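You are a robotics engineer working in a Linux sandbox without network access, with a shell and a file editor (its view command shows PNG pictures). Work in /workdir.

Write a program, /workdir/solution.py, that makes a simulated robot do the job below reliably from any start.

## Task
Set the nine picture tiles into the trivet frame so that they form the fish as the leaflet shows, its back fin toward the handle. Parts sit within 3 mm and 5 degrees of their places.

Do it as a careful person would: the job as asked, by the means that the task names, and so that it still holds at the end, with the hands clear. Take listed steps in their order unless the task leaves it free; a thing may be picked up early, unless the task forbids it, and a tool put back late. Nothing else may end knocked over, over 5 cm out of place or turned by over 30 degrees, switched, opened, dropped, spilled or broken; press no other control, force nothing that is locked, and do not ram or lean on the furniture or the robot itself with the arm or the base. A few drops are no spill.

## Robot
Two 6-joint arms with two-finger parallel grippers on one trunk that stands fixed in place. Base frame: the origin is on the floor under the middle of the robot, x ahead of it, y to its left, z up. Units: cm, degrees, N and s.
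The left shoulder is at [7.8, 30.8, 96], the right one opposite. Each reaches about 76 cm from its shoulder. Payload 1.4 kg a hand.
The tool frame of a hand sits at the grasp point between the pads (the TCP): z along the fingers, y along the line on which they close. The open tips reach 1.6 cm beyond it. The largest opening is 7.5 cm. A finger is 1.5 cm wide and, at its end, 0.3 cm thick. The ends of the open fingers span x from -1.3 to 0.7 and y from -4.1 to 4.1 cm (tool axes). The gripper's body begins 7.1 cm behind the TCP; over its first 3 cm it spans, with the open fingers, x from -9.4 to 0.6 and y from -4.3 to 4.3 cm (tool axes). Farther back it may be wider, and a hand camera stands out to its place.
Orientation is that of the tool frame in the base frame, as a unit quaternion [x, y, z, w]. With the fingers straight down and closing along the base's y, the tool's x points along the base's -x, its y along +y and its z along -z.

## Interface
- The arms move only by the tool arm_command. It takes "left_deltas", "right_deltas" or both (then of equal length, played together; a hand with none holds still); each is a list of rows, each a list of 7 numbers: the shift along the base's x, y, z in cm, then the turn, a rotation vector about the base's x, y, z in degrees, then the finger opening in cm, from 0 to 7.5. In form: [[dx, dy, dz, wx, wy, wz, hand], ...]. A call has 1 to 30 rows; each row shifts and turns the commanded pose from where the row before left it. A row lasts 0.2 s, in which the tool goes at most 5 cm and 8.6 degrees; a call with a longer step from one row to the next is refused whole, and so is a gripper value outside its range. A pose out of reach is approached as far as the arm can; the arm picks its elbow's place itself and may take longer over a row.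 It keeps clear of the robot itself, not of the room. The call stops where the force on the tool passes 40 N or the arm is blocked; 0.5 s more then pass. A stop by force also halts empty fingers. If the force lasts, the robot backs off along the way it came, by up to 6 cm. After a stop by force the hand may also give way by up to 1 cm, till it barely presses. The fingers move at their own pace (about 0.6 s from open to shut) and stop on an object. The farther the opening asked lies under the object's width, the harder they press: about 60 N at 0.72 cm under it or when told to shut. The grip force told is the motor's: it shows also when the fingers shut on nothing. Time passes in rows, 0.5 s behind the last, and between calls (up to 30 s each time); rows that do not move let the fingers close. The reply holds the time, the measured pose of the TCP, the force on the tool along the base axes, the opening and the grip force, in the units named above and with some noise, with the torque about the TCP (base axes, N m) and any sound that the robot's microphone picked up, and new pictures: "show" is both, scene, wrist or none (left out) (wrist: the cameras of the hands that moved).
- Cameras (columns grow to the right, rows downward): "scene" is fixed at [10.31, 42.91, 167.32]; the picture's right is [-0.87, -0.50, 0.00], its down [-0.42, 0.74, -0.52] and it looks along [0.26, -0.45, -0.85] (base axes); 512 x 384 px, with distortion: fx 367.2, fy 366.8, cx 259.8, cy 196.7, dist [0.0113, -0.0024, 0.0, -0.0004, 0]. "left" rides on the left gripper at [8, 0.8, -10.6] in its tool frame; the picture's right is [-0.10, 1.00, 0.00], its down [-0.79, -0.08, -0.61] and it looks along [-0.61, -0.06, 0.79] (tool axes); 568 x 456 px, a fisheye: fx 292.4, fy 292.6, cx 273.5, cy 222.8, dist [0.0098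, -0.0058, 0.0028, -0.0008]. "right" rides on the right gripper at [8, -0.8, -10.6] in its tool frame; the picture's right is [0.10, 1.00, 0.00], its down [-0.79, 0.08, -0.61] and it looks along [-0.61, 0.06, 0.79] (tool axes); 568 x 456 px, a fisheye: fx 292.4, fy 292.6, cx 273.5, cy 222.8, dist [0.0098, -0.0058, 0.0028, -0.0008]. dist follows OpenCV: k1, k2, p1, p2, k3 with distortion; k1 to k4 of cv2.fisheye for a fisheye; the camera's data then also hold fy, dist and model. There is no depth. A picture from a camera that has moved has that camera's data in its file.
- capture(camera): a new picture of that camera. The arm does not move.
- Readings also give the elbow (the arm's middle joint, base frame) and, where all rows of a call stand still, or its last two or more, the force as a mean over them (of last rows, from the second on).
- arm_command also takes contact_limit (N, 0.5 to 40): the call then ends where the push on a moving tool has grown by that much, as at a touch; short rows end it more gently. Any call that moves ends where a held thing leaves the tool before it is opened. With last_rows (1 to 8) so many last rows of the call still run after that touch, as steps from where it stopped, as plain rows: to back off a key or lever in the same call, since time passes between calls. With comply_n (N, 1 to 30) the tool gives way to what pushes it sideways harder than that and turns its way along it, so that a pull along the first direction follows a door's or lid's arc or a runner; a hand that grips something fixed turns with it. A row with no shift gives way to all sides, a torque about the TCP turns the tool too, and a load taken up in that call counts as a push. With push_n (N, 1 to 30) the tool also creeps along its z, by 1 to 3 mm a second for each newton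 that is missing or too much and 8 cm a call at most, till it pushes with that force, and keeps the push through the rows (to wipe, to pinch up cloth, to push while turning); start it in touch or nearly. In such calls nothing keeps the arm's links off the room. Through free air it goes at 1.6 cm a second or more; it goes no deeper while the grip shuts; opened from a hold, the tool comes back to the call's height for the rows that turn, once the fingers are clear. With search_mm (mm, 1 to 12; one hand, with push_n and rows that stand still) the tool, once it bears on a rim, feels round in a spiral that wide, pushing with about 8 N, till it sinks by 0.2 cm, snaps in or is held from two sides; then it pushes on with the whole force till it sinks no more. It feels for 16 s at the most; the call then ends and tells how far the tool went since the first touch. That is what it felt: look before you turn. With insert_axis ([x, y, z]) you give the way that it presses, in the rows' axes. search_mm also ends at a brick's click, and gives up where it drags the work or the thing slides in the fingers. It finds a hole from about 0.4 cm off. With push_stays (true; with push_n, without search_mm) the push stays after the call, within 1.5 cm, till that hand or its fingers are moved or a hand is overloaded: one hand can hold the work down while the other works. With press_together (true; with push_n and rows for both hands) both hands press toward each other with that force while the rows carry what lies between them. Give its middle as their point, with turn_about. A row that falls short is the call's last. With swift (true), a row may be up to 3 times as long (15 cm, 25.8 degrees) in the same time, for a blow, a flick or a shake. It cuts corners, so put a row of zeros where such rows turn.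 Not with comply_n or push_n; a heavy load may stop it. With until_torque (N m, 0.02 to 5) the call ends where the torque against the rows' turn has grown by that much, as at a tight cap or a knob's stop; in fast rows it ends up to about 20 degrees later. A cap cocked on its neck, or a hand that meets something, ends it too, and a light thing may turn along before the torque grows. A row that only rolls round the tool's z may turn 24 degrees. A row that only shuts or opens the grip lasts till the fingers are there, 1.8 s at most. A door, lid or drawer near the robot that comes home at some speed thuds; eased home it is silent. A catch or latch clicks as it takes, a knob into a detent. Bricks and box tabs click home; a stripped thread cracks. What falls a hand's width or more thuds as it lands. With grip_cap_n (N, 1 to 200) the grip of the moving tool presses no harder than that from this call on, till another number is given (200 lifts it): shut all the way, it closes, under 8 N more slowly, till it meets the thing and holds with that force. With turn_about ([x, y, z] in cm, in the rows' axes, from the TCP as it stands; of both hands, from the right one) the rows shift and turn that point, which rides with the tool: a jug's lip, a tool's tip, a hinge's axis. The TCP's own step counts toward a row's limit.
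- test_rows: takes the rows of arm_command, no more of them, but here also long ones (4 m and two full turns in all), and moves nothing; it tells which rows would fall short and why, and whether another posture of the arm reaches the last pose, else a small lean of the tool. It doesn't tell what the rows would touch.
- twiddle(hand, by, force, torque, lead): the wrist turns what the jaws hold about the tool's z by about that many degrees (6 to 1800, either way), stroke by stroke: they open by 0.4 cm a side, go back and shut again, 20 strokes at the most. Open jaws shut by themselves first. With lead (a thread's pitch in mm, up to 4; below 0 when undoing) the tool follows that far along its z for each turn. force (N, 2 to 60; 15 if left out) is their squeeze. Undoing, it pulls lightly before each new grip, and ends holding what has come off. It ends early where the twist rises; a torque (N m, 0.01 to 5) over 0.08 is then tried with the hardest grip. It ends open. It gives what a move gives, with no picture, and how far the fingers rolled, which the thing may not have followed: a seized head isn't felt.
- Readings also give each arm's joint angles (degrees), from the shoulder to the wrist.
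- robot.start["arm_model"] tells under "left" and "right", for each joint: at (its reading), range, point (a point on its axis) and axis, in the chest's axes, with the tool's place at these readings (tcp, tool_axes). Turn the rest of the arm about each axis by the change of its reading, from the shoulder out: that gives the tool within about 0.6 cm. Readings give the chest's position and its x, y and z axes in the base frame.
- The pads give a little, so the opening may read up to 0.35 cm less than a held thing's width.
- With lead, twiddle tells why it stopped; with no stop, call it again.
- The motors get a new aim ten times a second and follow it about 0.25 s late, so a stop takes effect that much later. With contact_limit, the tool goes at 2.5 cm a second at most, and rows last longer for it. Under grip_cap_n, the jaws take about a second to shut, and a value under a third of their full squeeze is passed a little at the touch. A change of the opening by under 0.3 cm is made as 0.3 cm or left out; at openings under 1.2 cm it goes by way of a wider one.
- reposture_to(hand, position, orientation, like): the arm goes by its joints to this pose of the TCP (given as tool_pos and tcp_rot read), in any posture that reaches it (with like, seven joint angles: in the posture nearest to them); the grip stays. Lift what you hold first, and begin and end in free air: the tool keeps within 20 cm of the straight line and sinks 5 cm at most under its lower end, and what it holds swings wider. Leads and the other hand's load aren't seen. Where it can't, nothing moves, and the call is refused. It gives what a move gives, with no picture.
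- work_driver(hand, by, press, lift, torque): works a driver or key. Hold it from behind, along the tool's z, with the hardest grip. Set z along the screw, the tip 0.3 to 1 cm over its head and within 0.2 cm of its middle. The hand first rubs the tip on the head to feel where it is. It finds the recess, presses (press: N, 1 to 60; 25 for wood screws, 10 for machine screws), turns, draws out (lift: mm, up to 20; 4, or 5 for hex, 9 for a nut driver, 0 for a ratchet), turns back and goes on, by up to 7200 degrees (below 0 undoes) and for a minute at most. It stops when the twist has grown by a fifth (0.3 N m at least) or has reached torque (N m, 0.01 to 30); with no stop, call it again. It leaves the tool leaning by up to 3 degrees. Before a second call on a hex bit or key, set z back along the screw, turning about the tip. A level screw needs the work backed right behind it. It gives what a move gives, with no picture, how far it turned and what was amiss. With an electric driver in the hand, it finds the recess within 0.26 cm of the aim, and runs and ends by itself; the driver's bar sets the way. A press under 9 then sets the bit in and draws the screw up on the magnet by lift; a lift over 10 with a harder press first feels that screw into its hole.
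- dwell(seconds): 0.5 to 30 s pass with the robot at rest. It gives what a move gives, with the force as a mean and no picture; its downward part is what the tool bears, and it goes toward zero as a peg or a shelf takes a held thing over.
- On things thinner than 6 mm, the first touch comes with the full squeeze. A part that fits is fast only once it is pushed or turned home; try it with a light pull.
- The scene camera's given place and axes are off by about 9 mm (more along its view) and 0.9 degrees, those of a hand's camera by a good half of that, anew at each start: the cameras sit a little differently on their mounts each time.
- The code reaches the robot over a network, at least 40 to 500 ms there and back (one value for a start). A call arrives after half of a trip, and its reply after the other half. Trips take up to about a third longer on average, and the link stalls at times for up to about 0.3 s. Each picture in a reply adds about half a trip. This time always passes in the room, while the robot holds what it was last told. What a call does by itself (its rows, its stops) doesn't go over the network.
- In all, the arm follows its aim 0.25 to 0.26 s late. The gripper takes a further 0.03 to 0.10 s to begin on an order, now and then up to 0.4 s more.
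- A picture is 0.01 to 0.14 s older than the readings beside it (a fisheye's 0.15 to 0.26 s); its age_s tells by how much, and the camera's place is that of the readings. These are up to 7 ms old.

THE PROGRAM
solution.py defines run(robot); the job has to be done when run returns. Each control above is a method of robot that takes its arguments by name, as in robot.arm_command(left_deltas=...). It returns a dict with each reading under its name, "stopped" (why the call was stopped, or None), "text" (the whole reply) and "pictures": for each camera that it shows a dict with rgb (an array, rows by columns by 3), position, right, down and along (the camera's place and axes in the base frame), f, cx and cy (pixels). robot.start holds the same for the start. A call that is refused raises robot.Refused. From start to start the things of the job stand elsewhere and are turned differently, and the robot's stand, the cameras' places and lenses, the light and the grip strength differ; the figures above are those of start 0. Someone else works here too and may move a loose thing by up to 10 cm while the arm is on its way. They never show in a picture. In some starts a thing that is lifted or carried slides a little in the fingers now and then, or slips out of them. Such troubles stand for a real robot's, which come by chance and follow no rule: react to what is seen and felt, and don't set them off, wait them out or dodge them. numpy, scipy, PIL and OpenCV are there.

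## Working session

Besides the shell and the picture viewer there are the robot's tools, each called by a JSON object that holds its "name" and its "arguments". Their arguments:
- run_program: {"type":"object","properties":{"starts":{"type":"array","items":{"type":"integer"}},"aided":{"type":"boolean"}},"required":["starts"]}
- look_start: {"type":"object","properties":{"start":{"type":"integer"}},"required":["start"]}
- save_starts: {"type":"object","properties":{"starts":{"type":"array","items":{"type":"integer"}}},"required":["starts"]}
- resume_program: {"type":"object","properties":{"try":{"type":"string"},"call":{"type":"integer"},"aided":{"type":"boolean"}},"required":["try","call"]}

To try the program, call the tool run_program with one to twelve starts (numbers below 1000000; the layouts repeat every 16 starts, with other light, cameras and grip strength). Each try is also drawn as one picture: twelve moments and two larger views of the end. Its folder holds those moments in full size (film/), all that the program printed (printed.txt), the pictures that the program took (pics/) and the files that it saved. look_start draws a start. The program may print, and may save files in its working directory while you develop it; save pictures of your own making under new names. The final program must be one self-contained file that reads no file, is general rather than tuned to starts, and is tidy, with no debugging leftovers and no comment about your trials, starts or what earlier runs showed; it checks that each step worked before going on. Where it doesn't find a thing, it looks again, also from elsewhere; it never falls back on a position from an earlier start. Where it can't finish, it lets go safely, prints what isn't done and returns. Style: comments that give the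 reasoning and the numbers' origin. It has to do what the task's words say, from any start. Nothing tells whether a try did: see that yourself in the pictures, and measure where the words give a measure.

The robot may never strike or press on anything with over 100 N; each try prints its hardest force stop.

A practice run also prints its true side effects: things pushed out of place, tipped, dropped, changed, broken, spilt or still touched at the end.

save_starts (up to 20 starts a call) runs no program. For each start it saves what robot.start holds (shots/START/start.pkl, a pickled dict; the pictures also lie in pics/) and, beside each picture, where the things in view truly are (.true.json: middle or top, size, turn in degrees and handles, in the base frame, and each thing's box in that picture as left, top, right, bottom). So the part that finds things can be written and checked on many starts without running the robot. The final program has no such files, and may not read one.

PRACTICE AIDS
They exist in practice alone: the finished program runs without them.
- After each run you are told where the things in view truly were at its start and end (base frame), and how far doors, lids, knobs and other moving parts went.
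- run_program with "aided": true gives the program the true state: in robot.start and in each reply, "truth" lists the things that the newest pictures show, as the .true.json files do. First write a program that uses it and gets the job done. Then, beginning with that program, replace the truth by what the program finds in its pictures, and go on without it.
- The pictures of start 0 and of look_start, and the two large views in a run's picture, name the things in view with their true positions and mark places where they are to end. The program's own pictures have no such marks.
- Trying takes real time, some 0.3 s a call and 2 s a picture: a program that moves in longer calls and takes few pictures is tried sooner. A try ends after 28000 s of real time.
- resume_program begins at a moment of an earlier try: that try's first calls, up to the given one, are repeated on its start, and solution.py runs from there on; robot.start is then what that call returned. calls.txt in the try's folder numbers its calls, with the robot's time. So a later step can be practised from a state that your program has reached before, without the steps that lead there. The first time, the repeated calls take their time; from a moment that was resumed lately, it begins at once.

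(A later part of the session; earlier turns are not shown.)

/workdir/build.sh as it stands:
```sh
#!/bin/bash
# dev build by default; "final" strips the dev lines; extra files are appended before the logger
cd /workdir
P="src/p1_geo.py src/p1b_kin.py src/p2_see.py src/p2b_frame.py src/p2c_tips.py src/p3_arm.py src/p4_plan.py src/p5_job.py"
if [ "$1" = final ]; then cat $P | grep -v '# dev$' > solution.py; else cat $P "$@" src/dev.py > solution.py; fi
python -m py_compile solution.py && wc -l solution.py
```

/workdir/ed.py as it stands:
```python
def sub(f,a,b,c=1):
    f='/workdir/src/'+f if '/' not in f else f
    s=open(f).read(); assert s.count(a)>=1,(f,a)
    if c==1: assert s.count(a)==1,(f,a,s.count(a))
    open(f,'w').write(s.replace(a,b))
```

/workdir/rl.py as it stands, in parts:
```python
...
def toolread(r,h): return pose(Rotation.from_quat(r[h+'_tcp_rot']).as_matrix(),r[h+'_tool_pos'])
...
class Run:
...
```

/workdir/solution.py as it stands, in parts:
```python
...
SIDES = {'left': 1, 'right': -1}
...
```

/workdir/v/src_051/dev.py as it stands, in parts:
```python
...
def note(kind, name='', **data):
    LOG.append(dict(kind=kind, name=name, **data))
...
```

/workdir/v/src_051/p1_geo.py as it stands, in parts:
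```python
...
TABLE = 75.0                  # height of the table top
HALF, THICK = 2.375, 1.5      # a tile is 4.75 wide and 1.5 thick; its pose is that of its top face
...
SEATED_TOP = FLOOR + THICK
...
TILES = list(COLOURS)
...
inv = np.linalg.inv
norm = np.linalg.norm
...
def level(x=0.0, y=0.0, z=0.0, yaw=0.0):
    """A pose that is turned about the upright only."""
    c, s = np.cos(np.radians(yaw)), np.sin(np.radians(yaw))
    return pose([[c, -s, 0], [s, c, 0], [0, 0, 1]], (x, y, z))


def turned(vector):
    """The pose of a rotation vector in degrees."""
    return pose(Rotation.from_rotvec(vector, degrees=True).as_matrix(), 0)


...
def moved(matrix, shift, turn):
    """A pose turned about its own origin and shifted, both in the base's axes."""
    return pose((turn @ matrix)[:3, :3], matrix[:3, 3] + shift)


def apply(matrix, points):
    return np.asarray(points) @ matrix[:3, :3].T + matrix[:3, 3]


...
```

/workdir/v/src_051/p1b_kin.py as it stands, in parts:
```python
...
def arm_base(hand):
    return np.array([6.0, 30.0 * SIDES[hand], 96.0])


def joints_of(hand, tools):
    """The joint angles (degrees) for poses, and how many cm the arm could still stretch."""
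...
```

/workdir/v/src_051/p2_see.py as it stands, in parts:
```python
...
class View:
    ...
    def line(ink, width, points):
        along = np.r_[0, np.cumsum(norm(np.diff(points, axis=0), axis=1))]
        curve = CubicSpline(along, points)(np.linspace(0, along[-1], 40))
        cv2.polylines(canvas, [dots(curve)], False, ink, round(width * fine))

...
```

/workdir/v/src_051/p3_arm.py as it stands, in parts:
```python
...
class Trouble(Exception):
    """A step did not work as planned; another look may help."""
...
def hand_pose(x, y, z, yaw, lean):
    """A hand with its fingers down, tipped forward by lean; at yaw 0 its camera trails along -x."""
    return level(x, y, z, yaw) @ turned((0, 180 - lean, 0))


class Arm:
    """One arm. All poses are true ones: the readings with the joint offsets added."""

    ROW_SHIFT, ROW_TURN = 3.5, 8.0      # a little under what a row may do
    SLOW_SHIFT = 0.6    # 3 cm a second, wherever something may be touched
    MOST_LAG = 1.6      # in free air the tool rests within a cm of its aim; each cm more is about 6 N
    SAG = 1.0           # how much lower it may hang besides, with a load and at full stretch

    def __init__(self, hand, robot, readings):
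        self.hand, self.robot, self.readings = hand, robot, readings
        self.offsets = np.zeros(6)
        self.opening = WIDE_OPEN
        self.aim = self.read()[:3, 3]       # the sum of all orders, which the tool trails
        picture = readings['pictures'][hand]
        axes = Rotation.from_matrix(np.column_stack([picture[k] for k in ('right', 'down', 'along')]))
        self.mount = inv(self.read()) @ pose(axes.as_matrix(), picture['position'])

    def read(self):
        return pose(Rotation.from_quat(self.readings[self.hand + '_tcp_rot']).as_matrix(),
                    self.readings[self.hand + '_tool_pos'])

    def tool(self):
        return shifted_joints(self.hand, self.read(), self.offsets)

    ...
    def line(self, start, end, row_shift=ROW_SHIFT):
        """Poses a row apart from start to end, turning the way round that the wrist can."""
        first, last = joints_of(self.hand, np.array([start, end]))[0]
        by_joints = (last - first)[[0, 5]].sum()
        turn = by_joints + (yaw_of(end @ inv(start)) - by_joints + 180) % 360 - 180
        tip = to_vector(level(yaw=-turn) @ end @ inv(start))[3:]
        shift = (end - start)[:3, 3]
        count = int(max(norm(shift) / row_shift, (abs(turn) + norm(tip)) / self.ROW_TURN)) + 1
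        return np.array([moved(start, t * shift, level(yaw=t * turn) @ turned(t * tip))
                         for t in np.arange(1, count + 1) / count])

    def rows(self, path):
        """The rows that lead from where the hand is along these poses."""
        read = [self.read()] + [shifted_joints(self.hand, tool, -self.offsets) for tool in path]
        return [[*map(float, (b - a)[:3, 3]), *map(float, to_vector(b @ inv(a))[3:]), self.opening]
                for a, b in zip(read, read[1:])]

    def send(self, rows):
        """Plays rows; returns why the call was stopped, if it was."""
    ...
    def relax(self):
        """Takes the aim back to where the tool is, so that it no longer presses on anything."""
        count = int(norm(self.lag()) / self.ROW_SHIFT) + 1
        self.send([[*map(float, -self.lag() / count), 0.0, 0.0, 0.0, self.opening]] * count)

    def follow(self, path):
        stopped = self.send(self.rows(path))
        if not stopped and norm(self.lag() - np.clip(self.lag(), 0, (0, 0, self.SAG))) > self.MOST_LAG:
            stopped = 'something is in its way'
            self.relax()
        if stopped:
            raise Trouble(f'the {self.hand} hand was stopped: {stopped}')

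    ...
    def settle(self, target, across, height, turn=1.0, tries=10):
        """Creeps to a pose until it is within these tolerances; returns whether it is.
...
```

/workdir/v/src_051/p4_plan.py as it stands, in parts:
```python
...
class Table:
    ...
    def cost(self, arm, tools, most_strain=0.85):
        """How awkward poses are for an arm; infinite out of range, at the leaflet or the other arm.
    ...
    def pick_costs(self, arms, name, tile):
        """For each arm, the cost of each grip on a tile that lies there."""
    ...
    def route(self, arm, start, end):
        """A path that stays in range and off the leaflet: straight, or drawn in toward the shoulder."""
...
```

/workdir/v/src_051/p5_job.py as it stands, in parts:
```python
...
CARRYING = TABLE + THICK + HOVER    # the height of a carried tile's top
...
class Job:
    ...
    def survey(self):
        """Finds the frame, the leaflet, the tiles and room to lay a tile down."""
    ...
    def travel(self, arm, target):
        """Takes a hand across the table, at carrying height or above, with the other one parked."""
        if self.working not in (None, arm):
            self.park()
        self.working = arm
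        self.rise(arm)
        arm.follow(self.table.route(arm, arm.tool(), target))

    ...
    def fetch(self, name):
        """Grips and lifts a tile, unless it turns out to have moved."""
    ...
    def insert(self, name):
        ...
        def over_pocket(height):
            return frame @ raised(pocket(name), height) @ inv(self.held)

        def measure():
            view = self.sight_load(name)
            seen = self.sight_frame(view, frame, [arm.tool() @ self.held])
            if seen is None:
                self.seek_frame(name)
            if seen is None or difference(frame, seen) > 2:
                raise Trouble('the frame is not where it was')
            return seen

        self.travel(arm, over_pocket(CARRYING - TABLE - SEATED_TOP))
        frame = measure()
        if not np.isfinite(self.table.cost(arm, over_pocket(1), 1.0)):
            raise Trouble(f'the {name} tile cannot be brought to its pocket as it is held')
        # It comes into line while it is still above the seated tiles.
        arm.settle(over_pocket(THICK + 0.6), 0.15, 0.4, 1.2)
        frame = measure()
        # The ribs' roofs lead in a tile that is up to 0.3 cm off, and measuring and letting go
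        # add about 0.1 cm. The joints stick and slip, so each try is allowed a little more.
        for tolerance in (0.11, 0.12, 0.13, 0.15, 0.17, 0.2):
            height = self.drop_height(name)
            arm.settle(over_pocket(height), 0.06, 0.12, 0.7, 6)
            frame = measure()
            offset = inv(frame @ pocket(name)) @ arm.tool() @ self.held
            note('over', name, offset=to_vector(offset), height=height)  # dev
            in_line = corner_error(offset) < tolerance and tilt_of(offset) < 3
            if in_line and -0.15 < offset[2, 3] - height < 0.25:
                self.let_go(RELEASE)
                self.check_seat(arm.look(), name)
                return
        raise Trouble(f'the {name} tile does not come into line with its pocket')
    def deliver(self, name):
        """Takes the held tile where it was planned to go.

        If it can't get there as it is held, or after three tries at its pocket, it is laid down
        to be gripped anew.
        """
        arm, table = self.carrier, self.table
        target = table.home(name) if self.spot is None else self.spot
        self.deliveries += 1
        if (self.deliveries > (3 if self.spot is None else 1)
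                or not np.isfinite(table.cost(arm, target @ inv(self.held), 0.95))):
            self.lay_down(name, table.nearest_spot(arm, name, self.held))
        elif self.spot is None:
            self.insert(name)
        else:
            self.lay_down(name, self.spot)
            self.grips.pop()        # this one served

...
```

{"name": "resume_program", "arguments": {"try": "051_start802", "call": 331, "aided": true}}

```text
start 802: the program ran to its end; ended at 423 s after 27 calls; force stops 0; side effects: tv orange is still touched; picture: runs/058_start802/film.png
truly, at the start (base frame, cm): teal picture tile middle [36.4, -32.8, 75.7], turned -48.0 degrees; yellow picture tile middle [65.5, 15.7, 75.7], turned -31.0 degrees; blue picture tile middle [51.2, 10.5, 75.7], turned -151.0 degrees; pink picture tile middle [44.9, -23.4, 75.7], turned 65.0 degrees; orange picture tile middle [40.5, 15.9, 75.7], turned 45.0 degrees; green picture tile middle [56.6, -23.0, 75.7], turned 79.0 degrees; purple picture tile middle [32.1, -7.3, 75.7], turned 159.0 degrees; red picture tile middle [56.2, 31.1, 75.7], turned 50.0 degrees; grey picture tile middle [53.6, -37.9, 75.7], turned -87.0 degrees; mould yoke middle [41.5, 47.0, 77.3], turned 0.0 degrees; mould yoke middle [48.0, 47.0, 77.3], turned 0.0 degrees; clamp bar middle [34.0, 65.0, 75.8], turned -90.0 degrees; plaster mould half middle [57.1, 47.0, 80.2], turned 90.0 degrees
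truly, at the end (base frame, cm): teal picture tile middle [51.2, -2.9, 76.7], turned -90.0 degrees; yellow picture tile middle [51.3, -8.0, 76.7], turned -90.0 degrees; blue picture tile middle [51.2, -13.2, 76.7], turned -90.0 degrees; pink picture tile middle [46.0, -2.8, 76.7], turned -90.0 degrees; orange picture tile middle [34.4, 0.3, 83.2], turned 178.0 degrees; green picture tile middle [56.6, -23.0, 75.7], turned 79.0 degrees; purple picture tile middle [32.3, -7.2, 75.7], turned 163.0 degrees; red picture tile middle [56.2, 31.1, 75.7], turned 50.0 degrees; grey picture tile middle [53.6, -37.9, 75.7], turned -87.0 degrees; trivet frame middle [47.8, -8.0, 75.8], turned -90.0 degrees; mould yoke middle [41.5, 47.0, 77.3], turned 0.0 degrees; clamp bar middle [34.0, 65.0, 75.8], turned -90.0 degrees; mould yoke middle [48.0, 47.0, 77.3], turned 0.0 degrees; plaster mould half middle [57.1, 47.0, 80.2], turned 90.0 degrees; leaflet middle [75.0, -14.1, 88.3], turned -77.0 degrees
: 1
stopped in row 12 (right hand): the arm was blocked; the commanded pose is now the measured one
now tip [36.3  0.9 82.4] true-tip [-8.6 -6.4 -5. ] tilt 8 lag [0. 0. 0.] j [ 39.2  48.4  70.3  67.2   2.9 -43.6] [-4.1, -3.0, -1.4]
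+1 tip [36.1  0.7 82.3] true-tip [-5.5 -3.6 -3.4] tilt 3 lag [0.2 0.2 0.1] j [ 39.3  48.4  70.5  67.5   2.8 -43.7] [-2.3, -1.2, -1.8]
+1 tip [36.1  0.7 82.2] true-tip [-2.5 -0.9 -1.2] tilt 5 lag [0.2 0.1 0.1] j [ 39.3  48.5  70.4  67.5   2.8 -43.7] [-2.9, -1.8, -1.7]
+1 tip [36.4  0.9 82.4] true-tip [-2.4 -0.8 -1. ] tilt 6 lag [-0.  -0.1 -0.1] j [ 39.3  48.4  70.1  67.3   2.8 -43.7] [-2.0, -1.8, -1.7]
2s tip [36.4  1.  82.5] true-tip [-2.4 -0.9 -1.1] tilt 6 lag [-0.  -0.1 -0.1] j [ 39.3  48.4  70.1  67.3   2.7 -43.8] [-2.4, -1.5, -1.9]
None
(0, 0, 4) tip [36.6  1.2 86.7] true-tip [-2.3 -0.8 -1.1] tilt 6 lag [-0.3 -0.3 -0.3] j [ 39.3  47.2  62.4  75.9   2.8 -43.7] [1.0, 0.4, -0.5]
None
(0, -6, 0) tip [36.6 -4.8 86.9] true-tip [-2.5 -0.7 -1. ] tilt 6 lag [-0.2 -0.3 -0.5] j [ 33.4  37.4  78.6  69.6   2.4 -37.9] [0.6, 0.9, -1.7]
None
(5, 0, 0) tip [41.9 -4.7 87.5] true-tip [-2.5 -0.8 -1. ] tilt 8 lag [-0.6 -0.4 -1.1] j [ 29.8  47.9  59.1  77.6   2.6 -34.4] [0.9, 0.0, 0.6]
None
(-5, 0, 0) tip [36.5 -5.  86.5] true-tip [-2.4 -0.7 -0.9] tilt 6 lag [-0.2 -0.1 -0.1] j [ 33.2  37.6  79.1  69.3   2.5 -37.6] [0.0, 0.1, -1.7]
None
(0, 6, 0) tip [36.7  1.1 87.2] true-tip [-2.3 -0.8 -1.1] tilt 7 lag [-0.3 -0.2 -0.8] j [ 39.2  46.   63.2  75.5   2.6 -43.6] [-0.8, -1.9, -0.7]
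None
(0, 0, -3) tip [36.7  1.1 84.3] true-tip [-2.3 -0.8 -1.1] tilt 7 lag [-0.3 -0.2 -0.9] j [ 39.2  46.8  68.4  69.3   2.6 -43.6] [0.1, -0.2, 0.9]
```

{"name": "resume_program", "arguments": {"try": "051_start802", "call": 325, "aided": true}}

```text
start 802: the program ran to its end; ended at 414 s after 27 calls; force stops 0; side effects: tv orange is still touched; picture: runs/059_start802/film.png
truly, at the start (base frame, cm): teal picture tile middle [36.4, -32.8, 75.7], turned -48.0 degrees; yellow picture tile middle [65.5, 15.7, 75.7], turned -31.0 degrees; blue picture tile middle [51.2, 10.5, 75.7], turned -151.0 degrees; pink picture tile middle [44.9, -23.4, 75.7], turned 65.0 degrees; orange picture tile middle [40.5, 15.9, 75.7], turned 45.0 degrees; green picture tile middle [56.6, -23.0, 75.7], turned 79.0 degrees; purple picture tile middle [32.1, -7.3, 75.7], turned 159.0 degrees; red picture tile middle [56.2, 31.1, 75.7], turned 50.0 degrees; grey picture tile middle [53.6, -37.9, 75.7], turned -87.0 degrees; mould yoke middle [41.5, 47.0, 77.3], turned 0.0 degrees; mould yoke middle [48.0, 47.0, 77.3], turned 0.0 degrees; clamp bar middle [34.0, 65.0, 75.8], turned -90.0 degrees; plaster mould half middle [57.1, 47.0, 80.2], turned 90.0 degrees
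truly, at the end (base frame, cm): teal picture tile middle [54.0, -1.8, 76.7], turned -89.0 degrees; yellow picture tile middle [54.1, -7.0, 76.7], turned -89.0 degrees; blue picture tile middle [54.0, -12.2, 77.0], turned -93.0 degrees; pink picture tile middle [48.8, -2.0, 76.7], turned -89.0 degrees; orange picture tile middle [45.0, -8.3, 77.3], turned -89.0 degrees; green picture tile middle [56.6, -23.0, 75.7], turned 79.0 degrees; purple picture tile middle [32.1, -7.3, 75.7], turned 159.0 degrees; red picture tile middle [56.2, 31.1, 75.7], turned 50.0 degrees; trivet frame middle [50.8, -7.1, 75.8], turned -89.0 degrees; mould yoke middle [41.5, 47.0, 77.3], turned 0.0 degrees; leaflet middle [75.0, -14.1, 88.3], turned -77.0 degrees; clamp bar middle [34.0, 65.0, 75.8], turned -90.0 degrees; mould yoke middle [48.0, 47.0, 77.3], turned 0.0 degrees; plaster mould half middle [57.1, 47.0, 80.2], turned 90.0 degrees
taken
now tip [49.1 -6.2 78.4] true-tip [-3.7 -2.2 -1.1] tilt 2 lag [0. 0. 0.] j [32.8 76.2 26.3 87.6 -2.4 54.7] [5.2, 3.6, 2.4]
+1 tip [49.  -6.2 78.4] true-tip [-3.6 -2.2 -1.1] tilt 2 lag [0. 0. 0.] j [32.8 76.1 26.5 87.4 -2.4 54.7] [5.7, 3.9, 1.0]
+1 tip [49.  -6.2 78.4] true-tip [-3.6 -2.3 -1.1] tilt 2 lag [0. 0. 0.] j [32.8 76.5 25.7 88.  -2.4 54.7] [5.8, 4.2, 1.9]
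+1 tip [49.  -6.2 78.4] true-tip [-3.6 -2.3 -1.1] tilt 2 lag [0. 0. 0.] j [32.8 76.5 25.8 87.9 -2.4 54.7] [6.0, 3.3, 1.4]
2s tip [49.  -6.2 78.4] true-tip [-3.6 -2.3 -1.1] tilt 2 lag [0. 0. 0.] j [32.8 76.3 26.1 87.7 -2.4 54.7] [5.2, 3.2, 0.9]
out of reach
(0, 0, 4) tip [48.7 -6.4 79.3] true-tip [-3.7 -2.3 -1.2] tilt 2 lag [0.1 0.1 0.1] j [32.9 73.9 28.9 87.6 -2.5 54.8] [-3.5, -2.6, -1.4]
None
(0, -6, 0) tip [ 50.1 -10.8  81.8] true-tip [-7.4 -3.9 -4.4] tilt 6 lag [-1.2 -1.4 -2. ] j [27.7 56.2 57.2 70.8 -2.3 60.3] [-5.7, 0.2, 3.9]
out of reach
(5, 0, 0) tip [ 50.5 -13.2  77.8] true-tip [-0.8 -0.4  1.6] tilt 1 lag [0.6 0.3 1.1] j [25.  77.5 25.9 91.8 -2.4 62.3] [5.7, 3.3, -1.2]
None
(-5, 0, 0) tip [ 48.  -12.4  80.4] true-tip [-6.  -3.3 -2.9] tilt 5 lag [-1.7 -0.4 -1.1] j [27.3 54.  64.7 69.  -2.4 60.4] [-5.8, -3.2, -0.7]
None
(0, 6, 0) tip [47.3 -7.  79.6] true-tip [-2.6 -1.5 -0.9] tilt 3 lag [-1.1  0.1 -0.4] j [33.4 66.5 43.  81.2 -2.9 54.3] [1.6, 0.4, 0.3]
None
(0, 0, -3) tip [47.6 -6.8 78.2] true-tip [-2.6 -1.5 -0.9] tilt 1 lag [-1.4 -0.1 -1.9] j [33.4 66.8 45.7 77.3 -3.1 54.2] [-0.6, 0.1, 4.2]
```

```bash
cd /workdir && export OMP_NUM_THREADS=1 OPENBLAS_NUM_THREADS=1; cp v/final_051.py solution.py
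python - <<'E'
from rl import *
seen={}
for f in sorted(glob.glob('runs/*/log.pkl')):
    try: L=pickle.load(open(f,'rb'))
    except Exception: continue
    c=next((e for e in L if e['kind']=='calibrated'),None)
    if c is None or 'offsets' not in c: continue
    s=int(f.split('start')[1].split('/')[0])
    try: seen[s]={h:(round(-c['offsets'][h][1:4].sum(),1),round(c['offsets'][h][4],1)) for h in SIDES}
    except Exception as x: pass
for s in sorted(seen): print(s,*[f"{h[0]} pitch {v[0]} side {v[1]}" for h,v in seen[s].items()],end=' | ')
E
```

```text
Traceback (most recent call last):
  File "<stdin>", line 6, in <module>
  File "<stdin>", line 6, in <genexpr>
KeyError: 'kind'
```

```bash
cd /workdir && export OMP_NUM_THREADS=1 OPENBLAS_NUM_THREADS=1; python - <<'E'
from rl import *
seen={}
for f in sorted(glob.glob('runs/*/log.pkl')):
    try:
        L=pickle.load(open(f,'rb'))
        c=next((e for e in L if e['kind']=='calibrated'),None)
        s=int(f.split('start')[1].split('/')[0])
        seen[s]={h:(round(-c['offsets'][h][1:4].sum(),1),round(c['offsets'][h][4],1)) for h in SIDES}
    except Exception as x: pass
for s in sorted(seen): print(s,*[f"{h[0]} {v[0]} {v[1]}" for h,v in seen[s].items()],end=' | ')
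E
```

```text
0 l -1.8 -3.5 r -1.6 0.6 | 1 l 0.2 -0.2 r -1.9 -0.6 | 2 l 0.7 -2.5 r 6.6 0.5 | 3 l -5.1 -0.8 r -0.4 0.9 | 4 l -2.1 -0.0 r 0.7 1.5 | 6 l -0.7 0.0 r 0.4 0.7 | 8 l 0.8 3.4 r 4.2 0.7 | 9 l -2.4 0.3 r 0.9 1.7 | 13 l 2.4 -0.4 r 1.6 0.7 | 16 l -2.2 -2.9 r -2.0 -0.1 | 18 l 0.3 -1.8 r 6.6 0.1 | 19 l -5.3 -0.7 r 0.1 1.7 | 21 l -0.3 0.5 r 1.6 1.0 | 22 l -1.5 0.0 r 0.4 0.6 | 23 l -1.7 -1.4 r 2.5 0.9 | 25 l -1.9 0.6 r 0.3 1.6 | 26 l 0.2 -2.2 r 2.2 3.2 | 27 l -2.1 2.1 r 1.2 0.9 | 28 l 0.9 -0.2 r -1.6 0.3 | 30 l -2.3 -2.2 r -2.7 1.6 | 31 l 0.1 1.6 r -1.7 -1.1 | 32 l -3.0 -2.5 r -2.2 -0.0 | 33 l 0.4 -0.9 r -2.0 -0.3 | 34 l 0.2 -2.4 r 7.1 1.0 | 35 l -5.1 -0.9 r 0.3 1.3 | 36 l -1.8 -0.3 r 0.1 1.6 | 37 l -0.9 0.7 r 1.9 0.2 | 38 l -1.3 0.7 r 0.5 0.6 | 39 l -1.6 -1.4 r 2.7 1.0 | 40 l 0.2 3.1 r 3.7 0.9 | 41 l -2.1 0.8 r 1.4 1.8 | 42 l 0.8 -2.5 r 2.8 2.9 | 43 l -2.2 1.8 r 1.2 0.4 | 44 l 1.0 -0.2 r -1.8 0.5 | 45 l 2.2 0.4 r 1.2 0.5 | 46 l -2.1 -1.8 r -2.4 1.1 | 47 l 0.2 1.0 r -1.1 -0.6 | 48 l -2.6 -2.6 r -1.9 -0.1 | 49 l -0.3 -0.3 r -2.0 -0.7 | 52 l -1.8 -0.4 r 0.3 0.3 | 56 l 0.0 2.8 r 4.1 0.9 | 57 l -2.9 1.0 r 1.4 1.6 | 62 l -2.2 -2.9 r -2.8 1.6 | 404 l -1.8 -0.5 r 0.4 1.2 | 606 l -2.0 -2.2 r -2.5 1.2 | 802 l 0.8 -2.1 r 6.9 0.7 | 
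```

```bash
cd /workdir && cat > src/x_lagtest.py <<'E'


# dev: how far the true hand is from its reading after radial moves
def run(robot):
    import time
    np.set_printoptions(precision=1, suppress=True)
    job = Job(robot); job.survey(); T = job.table
    arm = max(job.arms, key=lambda a: abs(a.offsets[1:4].sum()))
    name = min(TILES, key=lambda n: T.pick_costs([arm], n, T.loose[n]).min())
    plan = T.plan
    T.plan = lambda arms, n, f: (arm, int(T.pick_costs([arm], n, T.loose[n]).argmin()), None)
    while not job.carrier: job.fetch(name)
    s = SIDES[arm.hand]; sw = 22 * s if s < 0 else -5
    def at(spare):
        rs = np.arange(25, 70, 0.05)
        P = np.array([level(*arm_base(arm.hand)[:2], 0, sw) @ hand_pose(r, 0, 88, 0, 0) for r in rs])
        return P[abs(joints_of(arm.hand, P)[1] - spare).argmin()]
    def show(tag):
        r = robot.capture(camera=arm.hand); job.readings.update(r)
        t = next((t for t in r['truth'] if name in t['name']), None)
        e = apply(inv(level(yaw=sw)), np.array(t['centre']) - arm.read()[:3, 3]) if t else None
        note('lag', tag=tag, t=job.readings['t'], e=e, tilt=t and t['tilt'], spare=joints_of(arm.hand, arm.read())[1])
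    def go(path):
        st = arm.send(arm.rows(path))
        if st: print(st[:60])
    go(T.route(arm, arm.tool(), at(12)))
    print(arm.hand, name, arm.offsets)
    last = 12
    for spare in (4, 12, 2, 12, 1, 12, 1, 4, 1.5, 6):
        path = arm.line(arm.tool(), at(spare)); note('go', rows=len(path), a=last, b=spare, t=job.readings['t']); last = spare
        go(path)
        for k in range(5):
            show(spare); time.sleep(0.35)
        job.readings.update(robot.dwell(seconds=2.0)); show(spare)
E
./build.sh src/x_lagtest.py
```

```text
1750 solution.py
```

{"name": "run_program", "arguments": {"starts": [2,3], "aided": true}}

```text
start 2: the program ran to its end; ended at 128 s after 116 calls; force stops 0; side effects: tv teal is still touched; picture: runs/060_start2/film.png
truly, at the start (base frame, cm): teal picture tile middle [36.4, -32.8, 75.7], turned -48.0 degrees; yellow picture tile middle [65.5, 15.7, 75.7], turned -31.0 degrees; blue picture tile middle [51.2, 10.5, 75.7], turned -151.0 degrees; pink picture tile middle [44.9, -23.4, 75.7], turned 65.0 degrees; orange picture tile middle [40.5, 15.9, 75.7], turned 45.0 degrees; green picture tile middle [56.6, -23.0, 75.7], turned 79.0 degrees; purple picture tile middle [32.1, -7.3, 75.7], turned 159.0 degrees; red picture tile middle [56.2, 31.1, 75.7], turned 50.0 degrees; grey picture tile middle [53.6, -37.9, 75.7], turned -87.0 degrees; mould yoke middle [41.5, 47.0, 77.3], turned 0.0 degrees; mould yoke middle [48.0, 47.0, 77.3], turned 0.0 degrees; clamp bar middle [34.0, 65.0, 75.8], turned -90.0 degrees; plaster mould half middle [57.1, 47.0, 80.2], turned 90.0 degrees
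truly, at the end (base frame, cm): teal picture tile middle [40.8, -45.7, 86.7], turned -113.0 degrees; yellow picture tile middle [65.5, 15.7, 75.7], turned -31.0 degrees; blue picture tile middle [51.2, 10.5, 75.7], turned -151.0 degrees; pink picture tile middle [44.9, -23.4, 75.7], turned 65.0 degrees; orange picture tile middle [40.5, 15.9, 75.7], turned 45.0 degrees; green picture tile middle [56.6, -23.0, 75.7], turned 79.0 degrees; purple picture tile middle [32.1, -7.3, 75.7], turned 159.0 degrees; red picture tile middle [56.2, 31.1, 75.7], turned 50.0 degrees; grey picture tile middle [53.6, -37.9, 75.7], turned -87.0 degrees; mould yoke middle [41.5, 47.0, 77.3], turned 0.0 degrees; clamp bar middle [34.0, 65.0, 75.8], turned -90.0 degrees; mould yoke middle [48.0, 47.0, 77.3], turned 0.0 degrees; plaster mould half middle [57.1, 47.0, 80.2], turned 90.0 degrees; trivet frame middle [47.8, -8.0, 75.8], turned -90.0 degrees
truly, parts that move: spares box back clip turns from 0 (shut) to 120 (open) degrees: 0 at the start, 0 to 0 on the way, 0 at the end
right teal [ 1.  -1.  -0.3 -5.3  0.5  3.3]
out of reach

start 3: the program ran to its end; ended at 114 s after 117 calls; force stops 0; side effects: tv blue is still touched; picture: runs/060_start3/film.png
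truly, at the start (base frame, cm): teal picture tile middle [49.1, -27.2, 75.7], turned -137.0 degrees; yellow picture tile middle [66.0, 21.4, 75.7], turned 89.0 degrees; blue picture tile middle [41.2, 12.3, 75.7], turned -163.0 degrees; pink picture tile middle [48.7, -37.7, 75.7], turned 93.0 degrees; orange picture tile middle [44.0, 34.7, 75.7], turned -46.0 degrees; green picture tile middle [57.7, -31.4, 75.7], turned -16.0 degrees; purple picture tile middle [35.2, -22.1, 75.7], turned 138.0 degrees; red picture tile middle [35.7, 27.0, 75.7], turned -98.0 degrees; grey picture tile middle [31.5, -8.3, 75.7], turned 87.0 degrees; trivet frame middle [47.8, -3.0, 75.8], turned -90.0 degrees; leaflet middle [73.5, -12.6, 88.3], turned -92.0 degrees
truly, at the end (base frame, cm): teal picture tile middle [49.1, -27.2, 75.7], turned -137.0 degrees; yellow picture tile middle [66.0, 21.4, 75.7], turned 89.0 degrees; blue picture tile middle [47.4, 25.0, 85.5], turned -97.0 degrees; pink picture tile middle [48.7, -37.7, 75.7], turned 93.0 degrees; orange picture tile middle [44.0, 34.7, 75.7], turned -46.0 degrees; green picture tile middle [57.7, -31.4, 75.7], turned -16.0 degrees; purple picture tile middle [35.2, -22.1, 75.7], turned 138.0 degrees; red picture tile middle [35.7, 27.0, 75.7], turned -98.0 degrees; grey picture tile middle [31.5, -8.3, 75.7], turned 87.0 degrees; mould yoke middle [48.0, 52.0, 77.3], turned 0.0 degrees; mould yoke middle [41.5, 52.0, 77.3], turned 0.0 degrees; plaster mould half middle [57.1, 52.0, 80.2], turned 90.0 degrees; trivet frame middle [47.8, -3.0, 75.8], turned -90.0 degrees; spares box back clip middle [76.9, 32.0, 83.6], turned to 0.0 degrees (shut 0.0, open 120.0); black kidney rib middle [84.0, 32.0, 76.3]; spares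 box lid middle [90.6, 33.9, 83.8], turned 98.0 degrees
truly, parts that move: spares box back clip turns from 0 (shut) to 120 (open) degrees: 0 at the start, 0 to 0 on the way, 0 at the end
left blue [ 2.8  0.1  0.1  4.9 -0.9 -0.7]
```

```bash
cd /workdir && export OMP_NUM_THREADS=1 OPENBLAS_NUM_THREADS=1; cp v/final_051.py solution.py; cat > t59.py <<'E'
import pickle,sys,numpy as np
np.set_printoptions(precision=1,suppress=True,linewidth=220)
for d in sys.argv[1:]:
    L=pickle.load(open(d+'/log.pkl','rb')); print(d); rows=[]
    def flush():
        if rows:
            last=rows[-1]
            print('   spare %.1f steady'%last['spare'],last['e'],'tilt',last['tilt'],'|',' '.join('%.1fs (%.1f %.1f)'%(r['t']-t0,*(r['e']-last['e'])[[0,2]]) for r in rows[:-1] if r['e'] is not None))
    for e in L:
        if e['kind']=='go': flush(); rows=[]; t0=e['t']+0.2*e['rows']; print(e['a'],'->',e['b'],'rows',e['rows'],end='')
        if e['kind']=='lag': rows.append(e)
    flush()
E
python t59.py runs/060_start2 runs/060_start3
```

```text
runs/060_start2
12 -> 4 rows 3   spare 4.0 steady [-0.2 -1.1 -1.8] tilt 1 | 0.8s (0.1 -0.1) 0.8s (0.1 -0.1) 0.8s (0.1 -0.1) 0.8s (0.1 -0.1) 0.8s (0.1 -0.1)
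4 -> 12 rows 3   spare 12.3 steady [-0.  -0.9 -1.9] tilt 2 | 1.1s (-0.1 0.0) 1.1s (-0.1 0.0) 1.1s (0.0 0.0) 1.1s (0.0 0.0) 1.1s (0.0 0.0)
12 -> 2 rows 4   spare 1.7 steady [-0.4 -1.  -1.9] tilt 1 | 1.0s (2.0 1.5) 1.0s (0.7 0.5) 1.0s (0.3 0.1) 1.0s (0.3 0.1) 1.0s (0.3 0.1)
2 -> 12 rows 4   spare 12.4 steady [ 0.1 -0.9 -1.8] tilt 0 | 1.0s (-2.7 -1.3) 1.0s (-0.5 -0.3) 1.0s (-0.3 -0.1) 1.0s (-0.3 -0.1) 1.0s (-0.3 -0.1)
12 -> 1 rows 4   spare 1.2 steady [-0.6 -0.9 -1.9] tilt 1 | 1.1s (2.7 1.9) 1.1s (2.1 1.8) 1.1s (0.7 0.6) 1.1s (0.4 0.4) 1.1s (0.4 0.4)
1 -> 12 rows 4   spare 12.0 steady [ 0.1 -1.  -1.8] tilt 1 | 1.0s (-4.5 -2.5) 1.0s (-2.7 -1.4) 1.0s (-0.6 -0.3) 1.0s (-0.4 -0.1) 1.0s (-0.4 -0.1)
12 -> 1 rows 4   spare 1.2 steady [-0.7 -1.  -2. ] tilt 3 | 1.0s (2.7 1.9) 1.0s (2.1 0.6) 1.0s (0.6 -0.7) 1.0s (0.0 -1.1) 1.0s (0.0 -1.1)
1 -> 4 rows 1   spare 4.3 steady [-0.1 -1.  -1.7] tilt 3 | 1.1s (-2.2 -2.0) 1.1s (-1.5 -1.5) 1.1s (-0.6 -0.9) 1.1s (-0.6 -0.9) 1.1s (-0.6 -0.9)
4 -> 1.5 rows 1   spare 1.3 steady [-0.6 -0.9 -2. ] tilt 1 | 1.0s (1.8 1.3) 1.0s (1.0 -0.0) 1.0s (0.1 -0.2) 1.0s (0.1 -0.2) 1.0s (0.1 -0.2)
1.5 -> 6 rows 2   spare 6.2 steady [-0.  -0.9 -1.8] tilt 2 | 1.0s (-2.9 -1.5) 1.0s (-1.6 -0.6) 1.0s (-0.3 0.4) 1.0s (-0.3 0.4) 1.0s (-0.3 0.4)
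runs/060_start3
12 -> 4 rows 3   spare 4.0 steady [-0.5  0.4 -1.5] tilt 1 | 0.6s (-0.3 -0.2) 0.6s (-0.3 -0.2) 0.6s (-0.2 -0.2) 0.6s (-0.2 -0.2) 0.6s (-0.2 -0.2)
4 -> 12 rows 3   spare 11.6 steady [-0.4  0.5 -1.5] tilt 0 | 0.7s (-0.1 -0.1) 0.7s (-0.2 -0.1) 0.7s (-0.2 -0.1) 0.7s (-0.2 -0.1) 0.7s (-0.2 -0.1)
12 -> 2 rows 3   spare 2.2 steady [-0.7  0.6 -1.7] tilt 1 | 0.7s (-1.2 -1.3) 0.7s (-1.1 -1.1) 0.7s (-0.3 -0.4) 0.7s (-0.3 -0.4) 0.7s (-0.3 -0.4)
2 -> 12 rows 4   spare 11.7 steady [-0.5  0.5 -1.5] tilt 0 | 0.7s (1.5 1.1) 0.7s (0.4 0.3) 0.7s (0.2 0.2) 0.7s (0.2 0.1) 0.7s (0.2 0.1)
12 -> 1 rows 4   spare 1.3 steady [-0.8  0.6 -1.7] tilt 2 | 0.7s (-1.5 -1.5) 0.7s (-1.8 -1.5) 0.7s (-1.3 -0.8) 0.7s (-0.4 0.1) 0.7s (0.0 0.5)
1 -> 12 rows 4   spare 11.8 steady [-0.5  0.5 -1.3] tilt 2 | 0.7s (3.5 2.7) 0.7s (3.0 1.9) 0.7s (1.8 1.0) 0.7s (0.4 0.2) 0.7s (0.2 0.1)
12 -> 1 rows 4   spare 1.3 steady [-0.9  0.4 -1.7] tilt 3 | 0.7s (-1.3 -1.4) 0.7s (-1.6 -1.3) 0.7s (-1.0 -0.8) 0.7s (-0.2 0.1) 0.7s (0.2 0.5)
1 -> 4 rows 2   spare 3.8 steady [-0.6  0.5 -1.5] tilt 3 | 0.7s (1.7 1.4) 0.7s (1.0 0.8) 0.7s (-0.0 0.1) 0.7s (-0.0 -0.0) 0.7s (-0.0 -0.0)
4 -> 1.5 rows 1   spare 1.7 steady [-0.8  0.4 -1.7] tilt 2 | 0.7s (-0.9 -1.1) 0.7s (-0.8 -0.5) 0.7s (-0.3 0.1) 0.7s (-0.3 0.1) 0.7s (-0.3 0.1)
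1.5 -> 6 rows 2   spare 5.7 steady [-0.6  0.5 -1.5] tilt 2 | 0.7s (1.8 1.5) 0.7s (1.0 0.6) 0.7s (-0.0 -0.1) 0.7s (0.1 -0.1) 0.7s (-0.0 -0.1)
```

```bash
cd /workdir && export OMP_NUM_THREADS=1 OPENBLAS_NUM_THREADS=1; python - <<'E'
from rl import *
over=[];grip=[];lags=[]
for f in sorted(glob.glob('runs/03[0-9]*/log.pkl')+glob.glob('runs/052*/log.pkl')):
    try: R=Run(f[:-8])
    except Exception: continue
    rd={}; h=None
    for e in R.L:
        if e['kind']=='call':
            rd={**rd,**e['reply']}
            if e['call']=='arm_command': h=list(e['args'])[0].split('_')[0]
        elif e['kind'] in('over','gripped'):
            (over if e['kind']=='over' else grip).append((float(joints_of(h,toolread(rd,h))[1]),f.split('/')[1],e['name']))
for n,a in(('over',over),('grip',grip)):
    a.sort(); print(n,len(a),np.percentile([x[0] for x in a],[0,1,5,10,25,50])); print([(round(x[0],1),)+x[1:] for x in a[:14]])
E
sed -n 95,149p src/p1_geo.py
```

```text
over 100 [1.99 2.02 2.75 3.58 4.08 5.52]
[(2.0, '039_start56', 'blue'), (2.0, '039_start56', 'blue'), (2.0, '039_start56', 'blue'), (2.4, '039_start56', 'yellow'), (2.6, '039_start56', 'yellow'), (2.8, '039_start56', 'green'), (3.1, '039_start56', 'green'), (3.4, '039_start49', 'yellow'), (3.5, '052_start802', 'pink'), (3.5, '039_start56', 'teal'), (3.6, '039_start56', 'teal'), (3.6, '039_start56', 'teal'), (3.6, '052_start802', 'pink'), (3.7, '052_start802', 'teal')]
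grip 127 [2.58 2.69 3.49 3.88 4.63 7.53]
[(2.6, '039_start56', 'purple'), (2.7, '052_start802', 'grey'), (2.7, '039_start56', 'yellow'), (2.9, '039_start52', 'pink'), (3.1, '052_start802', 'green'), (3.4, '039_start48', 'yellow'), (3.5, '039_start52', 'green'), (3.5, '039_start48', 'blue'), (3.5, '039_start56', 'purple'), (3.6, '039_start57', 'teal'), (3.6, '039_start57', 'green'), (3.8, '039_start57', 'yellow'), (3.9, '039_start56', 'green'), (3.9, '039_start62', 'green')]
    matrix[:3, :3], matrix[:3, 3] = rotation, position
    return matrix


def level(x=0.0, y=0.0, z=0.0, yaw=0.0):
    """A pose that is turned about the upright only."""
    c, s = np.cos(np.radians(yaw)), np.sin(np.radians(yaw))
    return pose([[c, -s, 0], [s, c, 0], [0, 0, 1]], (x, y, z))


def turned(vector):
    """The pose of a rotation vector in degrees."""
    return pose(Rotation.from_rotvec(vector, degrees=True).as_matrix(), 0)


def from_vector(vector):
    """The pose of a shift and a rotation vector."""
    return level(*vector[:3]) @ turned(vector[3:])


def to_vector(matrix):
    return np.r_[matrix[:3, 3], Rotation.from_matrix(matrix[:3, :3]).as_rotvec(degrees=True)]


def raised(matrix, height):
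    return level(z=height) @ matrix


def moved(matrix, shift, turn):
    """A pose turned about its own origin and shifted, both in the base's axes."""
    return pose((turn @ matrix)[:3, :3], matrix[:3, 3] + shift)


def apply(matrix, points):
    return np.asarray(points) @ matrix[:3, :3].T + matrix[:3, 3]


def yaw_of(matrix):
    return np.degrees(np.arctan2(matrix[1, 0] - matrix[0, 1], matrix[0, 0] + matrix[1, 1]))


def tilt_of(matrix):
    return np.degrees(np.arccos(np.clip(matrix[2, 2], -1, 1)))


def levelled(thing):
    return level(*thing[:3, 3], yaw_of(thing))


def pocket(name):
    """Where that tile belongs, in the frame's axes."""
    row, column = divmod(TILES.index(name), 3)
    return level(PITCH * (1 - row), PITCH * (1 - column), SEATED_TOP)
```

```bash
cd /workdir && export OMP_NUM_THREADS=1 OPENBLAS_NUM_THREADS=1; python - <<'E'
from ed import sub
sub('p3_arm.py', """    SAG = 1.0           # how much lower it may hang besides, with a load and at full stretch
""", """    SAG = 1.0           # how much lower it may hang besides, with a load and at full stretch
    # Near full stretch the elbow has to swing fast, and the true hand strays by centimetres from its
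    # reading unless given time: 5 s for each unit that 1 / sqrt(the cm left to stretch) changes by.
    ELBOW_ROWS = 25
""")
sub('p3_arm.py', """        count = int(max(norm(shift) / row_shift, (abs(turn) + norm(tip)) / self.ROW_TURN)) + 1
        return np.array([moved(start, t * shift, level(yaw=t * turn) @ turned(t * tip))
                         for t in np.arange(1, count + 1) / count])
""", """
        def poses(shares):
            return np.array([moved(start, t * shift, level(yaw=t * turn) @ turned(t * tip))
                             for t in shares])

        # Each twentieth of the way gets the rows that its shift, its turn or the elbow needs.
        marks = np.linspace(0, 1, 21)
        plain = max(norm(shift) / row_shift, (abs(turn) + norm(tip)) / self.ROW_TURN) / 20
        elbow = self.ELBOW_ROWS * np.maximum(joints_of(self.hand, poses(marks))[1], 0.4) ** -0.5
        rows = np.r_[0, np.maximum(plain, abs(np.diff(elbow))).cumsum()]
        return poses(np.interp(np.linspace(0, rows[-1], int(rows[-1]) + 2)[1:], rows, marks))
""")
sub('p3_arm.py', """            stopped = 'something is in its way'
            self.relax()
""", """            stopped = 'something is in its way'
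            self.relax()
            self.aim = self.read()[:3, 3]       # a lag that outlasts this is only a miscount
""")
sub('p5_job.py', """        self.travel(arm, over_pocket(CARRYING - TABLE - SEATED_TOP))
        frame = measure()
        if not np.isfinite(self.table.cost(arm, over_pocket(1), 1.0)):
            raise Trouble(f'the {name} tile cannot be brought to its pocket as it is held')
        # It comes into line while it is still above the seated tiles.
        arm.settle(over_pocket(THICK + 0.6), 0.15, 0.4, 1.2)
        frame = measure()
""", """        def creep(height, *tolerances):
            # A tile that has turned in the fingers may call for more than the arm has.
            if not np.isfinite(self.table.cost(arm, over_pocket(height), 0.92)):
                raise Trouble(f'the {name} tile cannot be brought to its pocket as it is held')
            arm.settle(over_pocket(height), *tolerances)

        self.travel(arm, over_pocket(CARRYING - TABLE - SEATED_TOP))
        frame = measure()
        # It comes into line while it is still above the seated tiles.
        creep(THICK + 0.6, 0.15, 0.4, 1.2)
        frame = measure()
""")
sub('p5_job.py', """            arm.settle(over_pocket(height), 0.06, 0.12, 0.7, 6)
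""", """            creep(height, 0.06, 0.12, 0.7, 6)
""")
sub('p5_job.py', "target @ inv(self.held), 0.95))):", "target @ inv(self.held), 0.92))):")
E
./build.sh src/x_lagtest.py; python - <<'E'
import time
exec(open('/workdir/rl.py').read())
R=Run('runs/052_start802')
class R0: start=R.L[0]['reply']
a=Job(R0).arms[1]
A=hand_pose(30,-30,85,0,0)
for B in (A,hand_pose(50,-30,85,0,0),hand_pose(52.5,-30,85,0,0),hand_pose(45,0,81,60,10)):
    t=time.time(); p=a.line(A,B); print(len(p),round(time.time()-t,4),joints_of('right',p)[1].round(1),abs(p[-1]-B).max())
    r=np.array(a.rows(np.array([A,*p])))[1:]; print('  max row',norm(r[:,:3],axis=1).max().round(2),norm(r[:,3:6],axis=1).max().round(2))
E
```

```text
1766 solution.py
1 0.0015 [22.2] 0.0
  max row 0.0 0.0
10 0.0015 [19.2 16.2 13.2 10.3  8.2  6.7  5.6  4.7  4.1  3.5] 0.0
  max row 3.28 0.0
21 0.0021 [19.2 16.1 12.9 10.   8.   6.5  5.4  4.6  3.9  3.4  3.   2.6  2.3  2.1  1.9  1.8  1.6  1.5  1.4  1.2  1.1] 0.0
  max row 3.37 0.0
13 0.0017 [21.2 19.9 18.4 16.6 14.7 12.6 10.4  8.2  6.7  5.6  4.6  4.   3.4] 2.220446049250313e-16
  max row 3.4 6.13
```

{"name": "run_program", "arguments": {"starts": [2,3], "aided": true}}

```text
start 2: the program ran to its end; ended at 146 s after 117 calls; force stops 0; side effects: tv teal is still touched; picture: runs/061_start2/film.png
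truly, at the start (base frame, cm): teal picture tile middle [36.4, -32.8, 75.7], turned -48.0 degrees; yellow picture tile middle [65.5, 15.7, 75.7], turned -31.0 degrees; blue picture tile middle [51.2, 10.5, 75.7], turned -151.0 degrees; pink picture tile middle [44.9, -23.4, 75.7], turned 65.0 degrees; orange picture tile middle [40.5, 15.9, 75.7], turned 45.0 degrees; green picture tile middle [56.6, -23.0, 75.7], turned 79.0 degrees; purple picture tile middle [32.1, -7.3, 75.7], turned 159.0 degrees; red picture tile middle [56.2, 31.1, 75.7], turned 50.0 degrees; grey picture tile middle [53.6, -37.9, 75.7], turned -87.0 degrees; mould yoke middle [41.5, 47.0, 77.3], turned 0.0 degrees; mould yoke middle [48.0, 47.0, 77.3], turned 0.0 degrees; clamp bar middle [34.0, 65.0, 75.8], turned -90.0 degrees; plaster mould half middle [57.1, 47.0, 80.2], turned 90.0 degrees
truly, at the end (base frame, cm): teal picture tile middle [40.4, -45.4, 85.6], turned -113.0 degrees; yellow picture tile middle [65.5, 15.7, 75.7], turned -31.0 degrees; blue picture tile middle [51.2, 10.5, 75.7], turned -151.0 degrees; pink picture tile middle [44.9, -23.4, 75.7], turned 65.0 degrees; orange picture tile middle [40.5, 15.9, 75.7], turned 45.0 degrees; green picture tile middle [56.6, -23.0, 75.7], turned 79.0 degrees; purple picture tile middle [32.1, -7.3, 75.7], turned 159.0 degrees; red picture tile middle [56.2, 31.1, 75.7], turned 50.0 degrees; grey picture tile middle [53.6, -37.9, 75.7], turned -87.0 degrees; mould yoke middle [41.5, 47.0, 77.3], turned 0.0 degrees; clamp bar middle [34.0, 65.0, 75.8], turned -90.0 degrees; mould yoke middle [48.0, 47.0, 77.3], turned 0.0 degrees; plaster mould half middle [57.1, 47.0, 80.2], turned 90.0 degrees; trivet frame middle [47.8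, -8.0, 75.8], turned -90.0 degrees
truly, parts that move: spares box back clip turns from 0 (shut) to 120 (open) degrees: 0 at the start, 0 to 0 on the way, 0 at the end
right teal [ 0.8 -1.  -0.3 -5.3  0.6  3.5]

start 3: the program ran to its end; ended at 132 s after 117 calls; force stops 0; side effects: tv blue is still touched; picture: runs/061_start3/film.png
truly, at the start (base frame, cm): teal picture tile middle [49.1, -27.2, 75.7], turned -137.0 degrees; yellow picture tile middle [66.0, 21.4, 75.7], turned 89.0 degrees; blue picture tile middle [41.2, 12.3, 75.7], turned -163.0 degrees; pink picture tile middle [48.7, -37.7, 75.7], turned 93.0 degrees; orange picture tile middle [44.0, 34.7, 75.7], turned -46.0 degrees; green picture tile middle [57.7, -31.4, 75.7], turned -16.0 degrees; purple picture tile middle [35.2, -22.1, 75.7], turned 138.0 degrees; red picture tile middle [35.7, 27.0, 75.7], turned -98.0 degrees; grey picture tile middle [31.5, -8.3, 75.7], turned 87.0 degrees; trivet frame middle [47.8, -3.0, 75.8], turned -90.0 degrees; leaflet middle [73.5, -12.6, 88.3], turned -92.0 degrees
truly, at the end (base frame, cm): teal picture tile middle [49.1, -27.2, 75.7], turned -137.0 degrees; yellow picture tile middle [66.0, 21.4, 75.7], turned 89.0 degrees; blue picture tile middle [47.4, 25.0, 85.8], turned -97.0 degrees; pink picture tile middle [48.7, -37.7, 75.7], turned 93.0 degrees; orange picture tile middle [44.0, 34.7, 75.7], turned -46.0 degrees; green picture tile middle [57.7, -31.4, 75.7], turned -16.0 degrees; purple picture tile middle [35.2, -22.1, 75.7], turned 138.0 degrees; red picture tile middle [35.7, 27.0, 75.7], turned -98.0 degrees; grey picture tile middle [31.5, -8.3, 75.7], turned 87.0 degrees; mould yoke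 middle [48.0, 52.0, 77.3], turned 0.0 degrees; mould yoke middle [41.5, 52.0, 77.3], turned 0.0 degrees; plaster mould half middle [57.1, 52.0, 80.2], turned 90.0 degrees; trivet frame middle [47.8, -3.0, 75.8], turned -90.0 degrees; spares box back clip middle [76.9, 32.0, 83.6], turned to 0.0 degrees (shut 0.0, open 120.0); black kidney rib middle [84.0, 32.0, 76.3]; spares box lid middle [90.6, 33.9, 83.8], turned 98.0 degrees
truly, parts that move: spares box back clip turns from 0 (shut) to 120 (open) degrees: 0 at the start, 0 to 0 on the way, 0 at the end
left blue [ 2.7  0.2  0.1  4.9 -0.8 -0.5]
```

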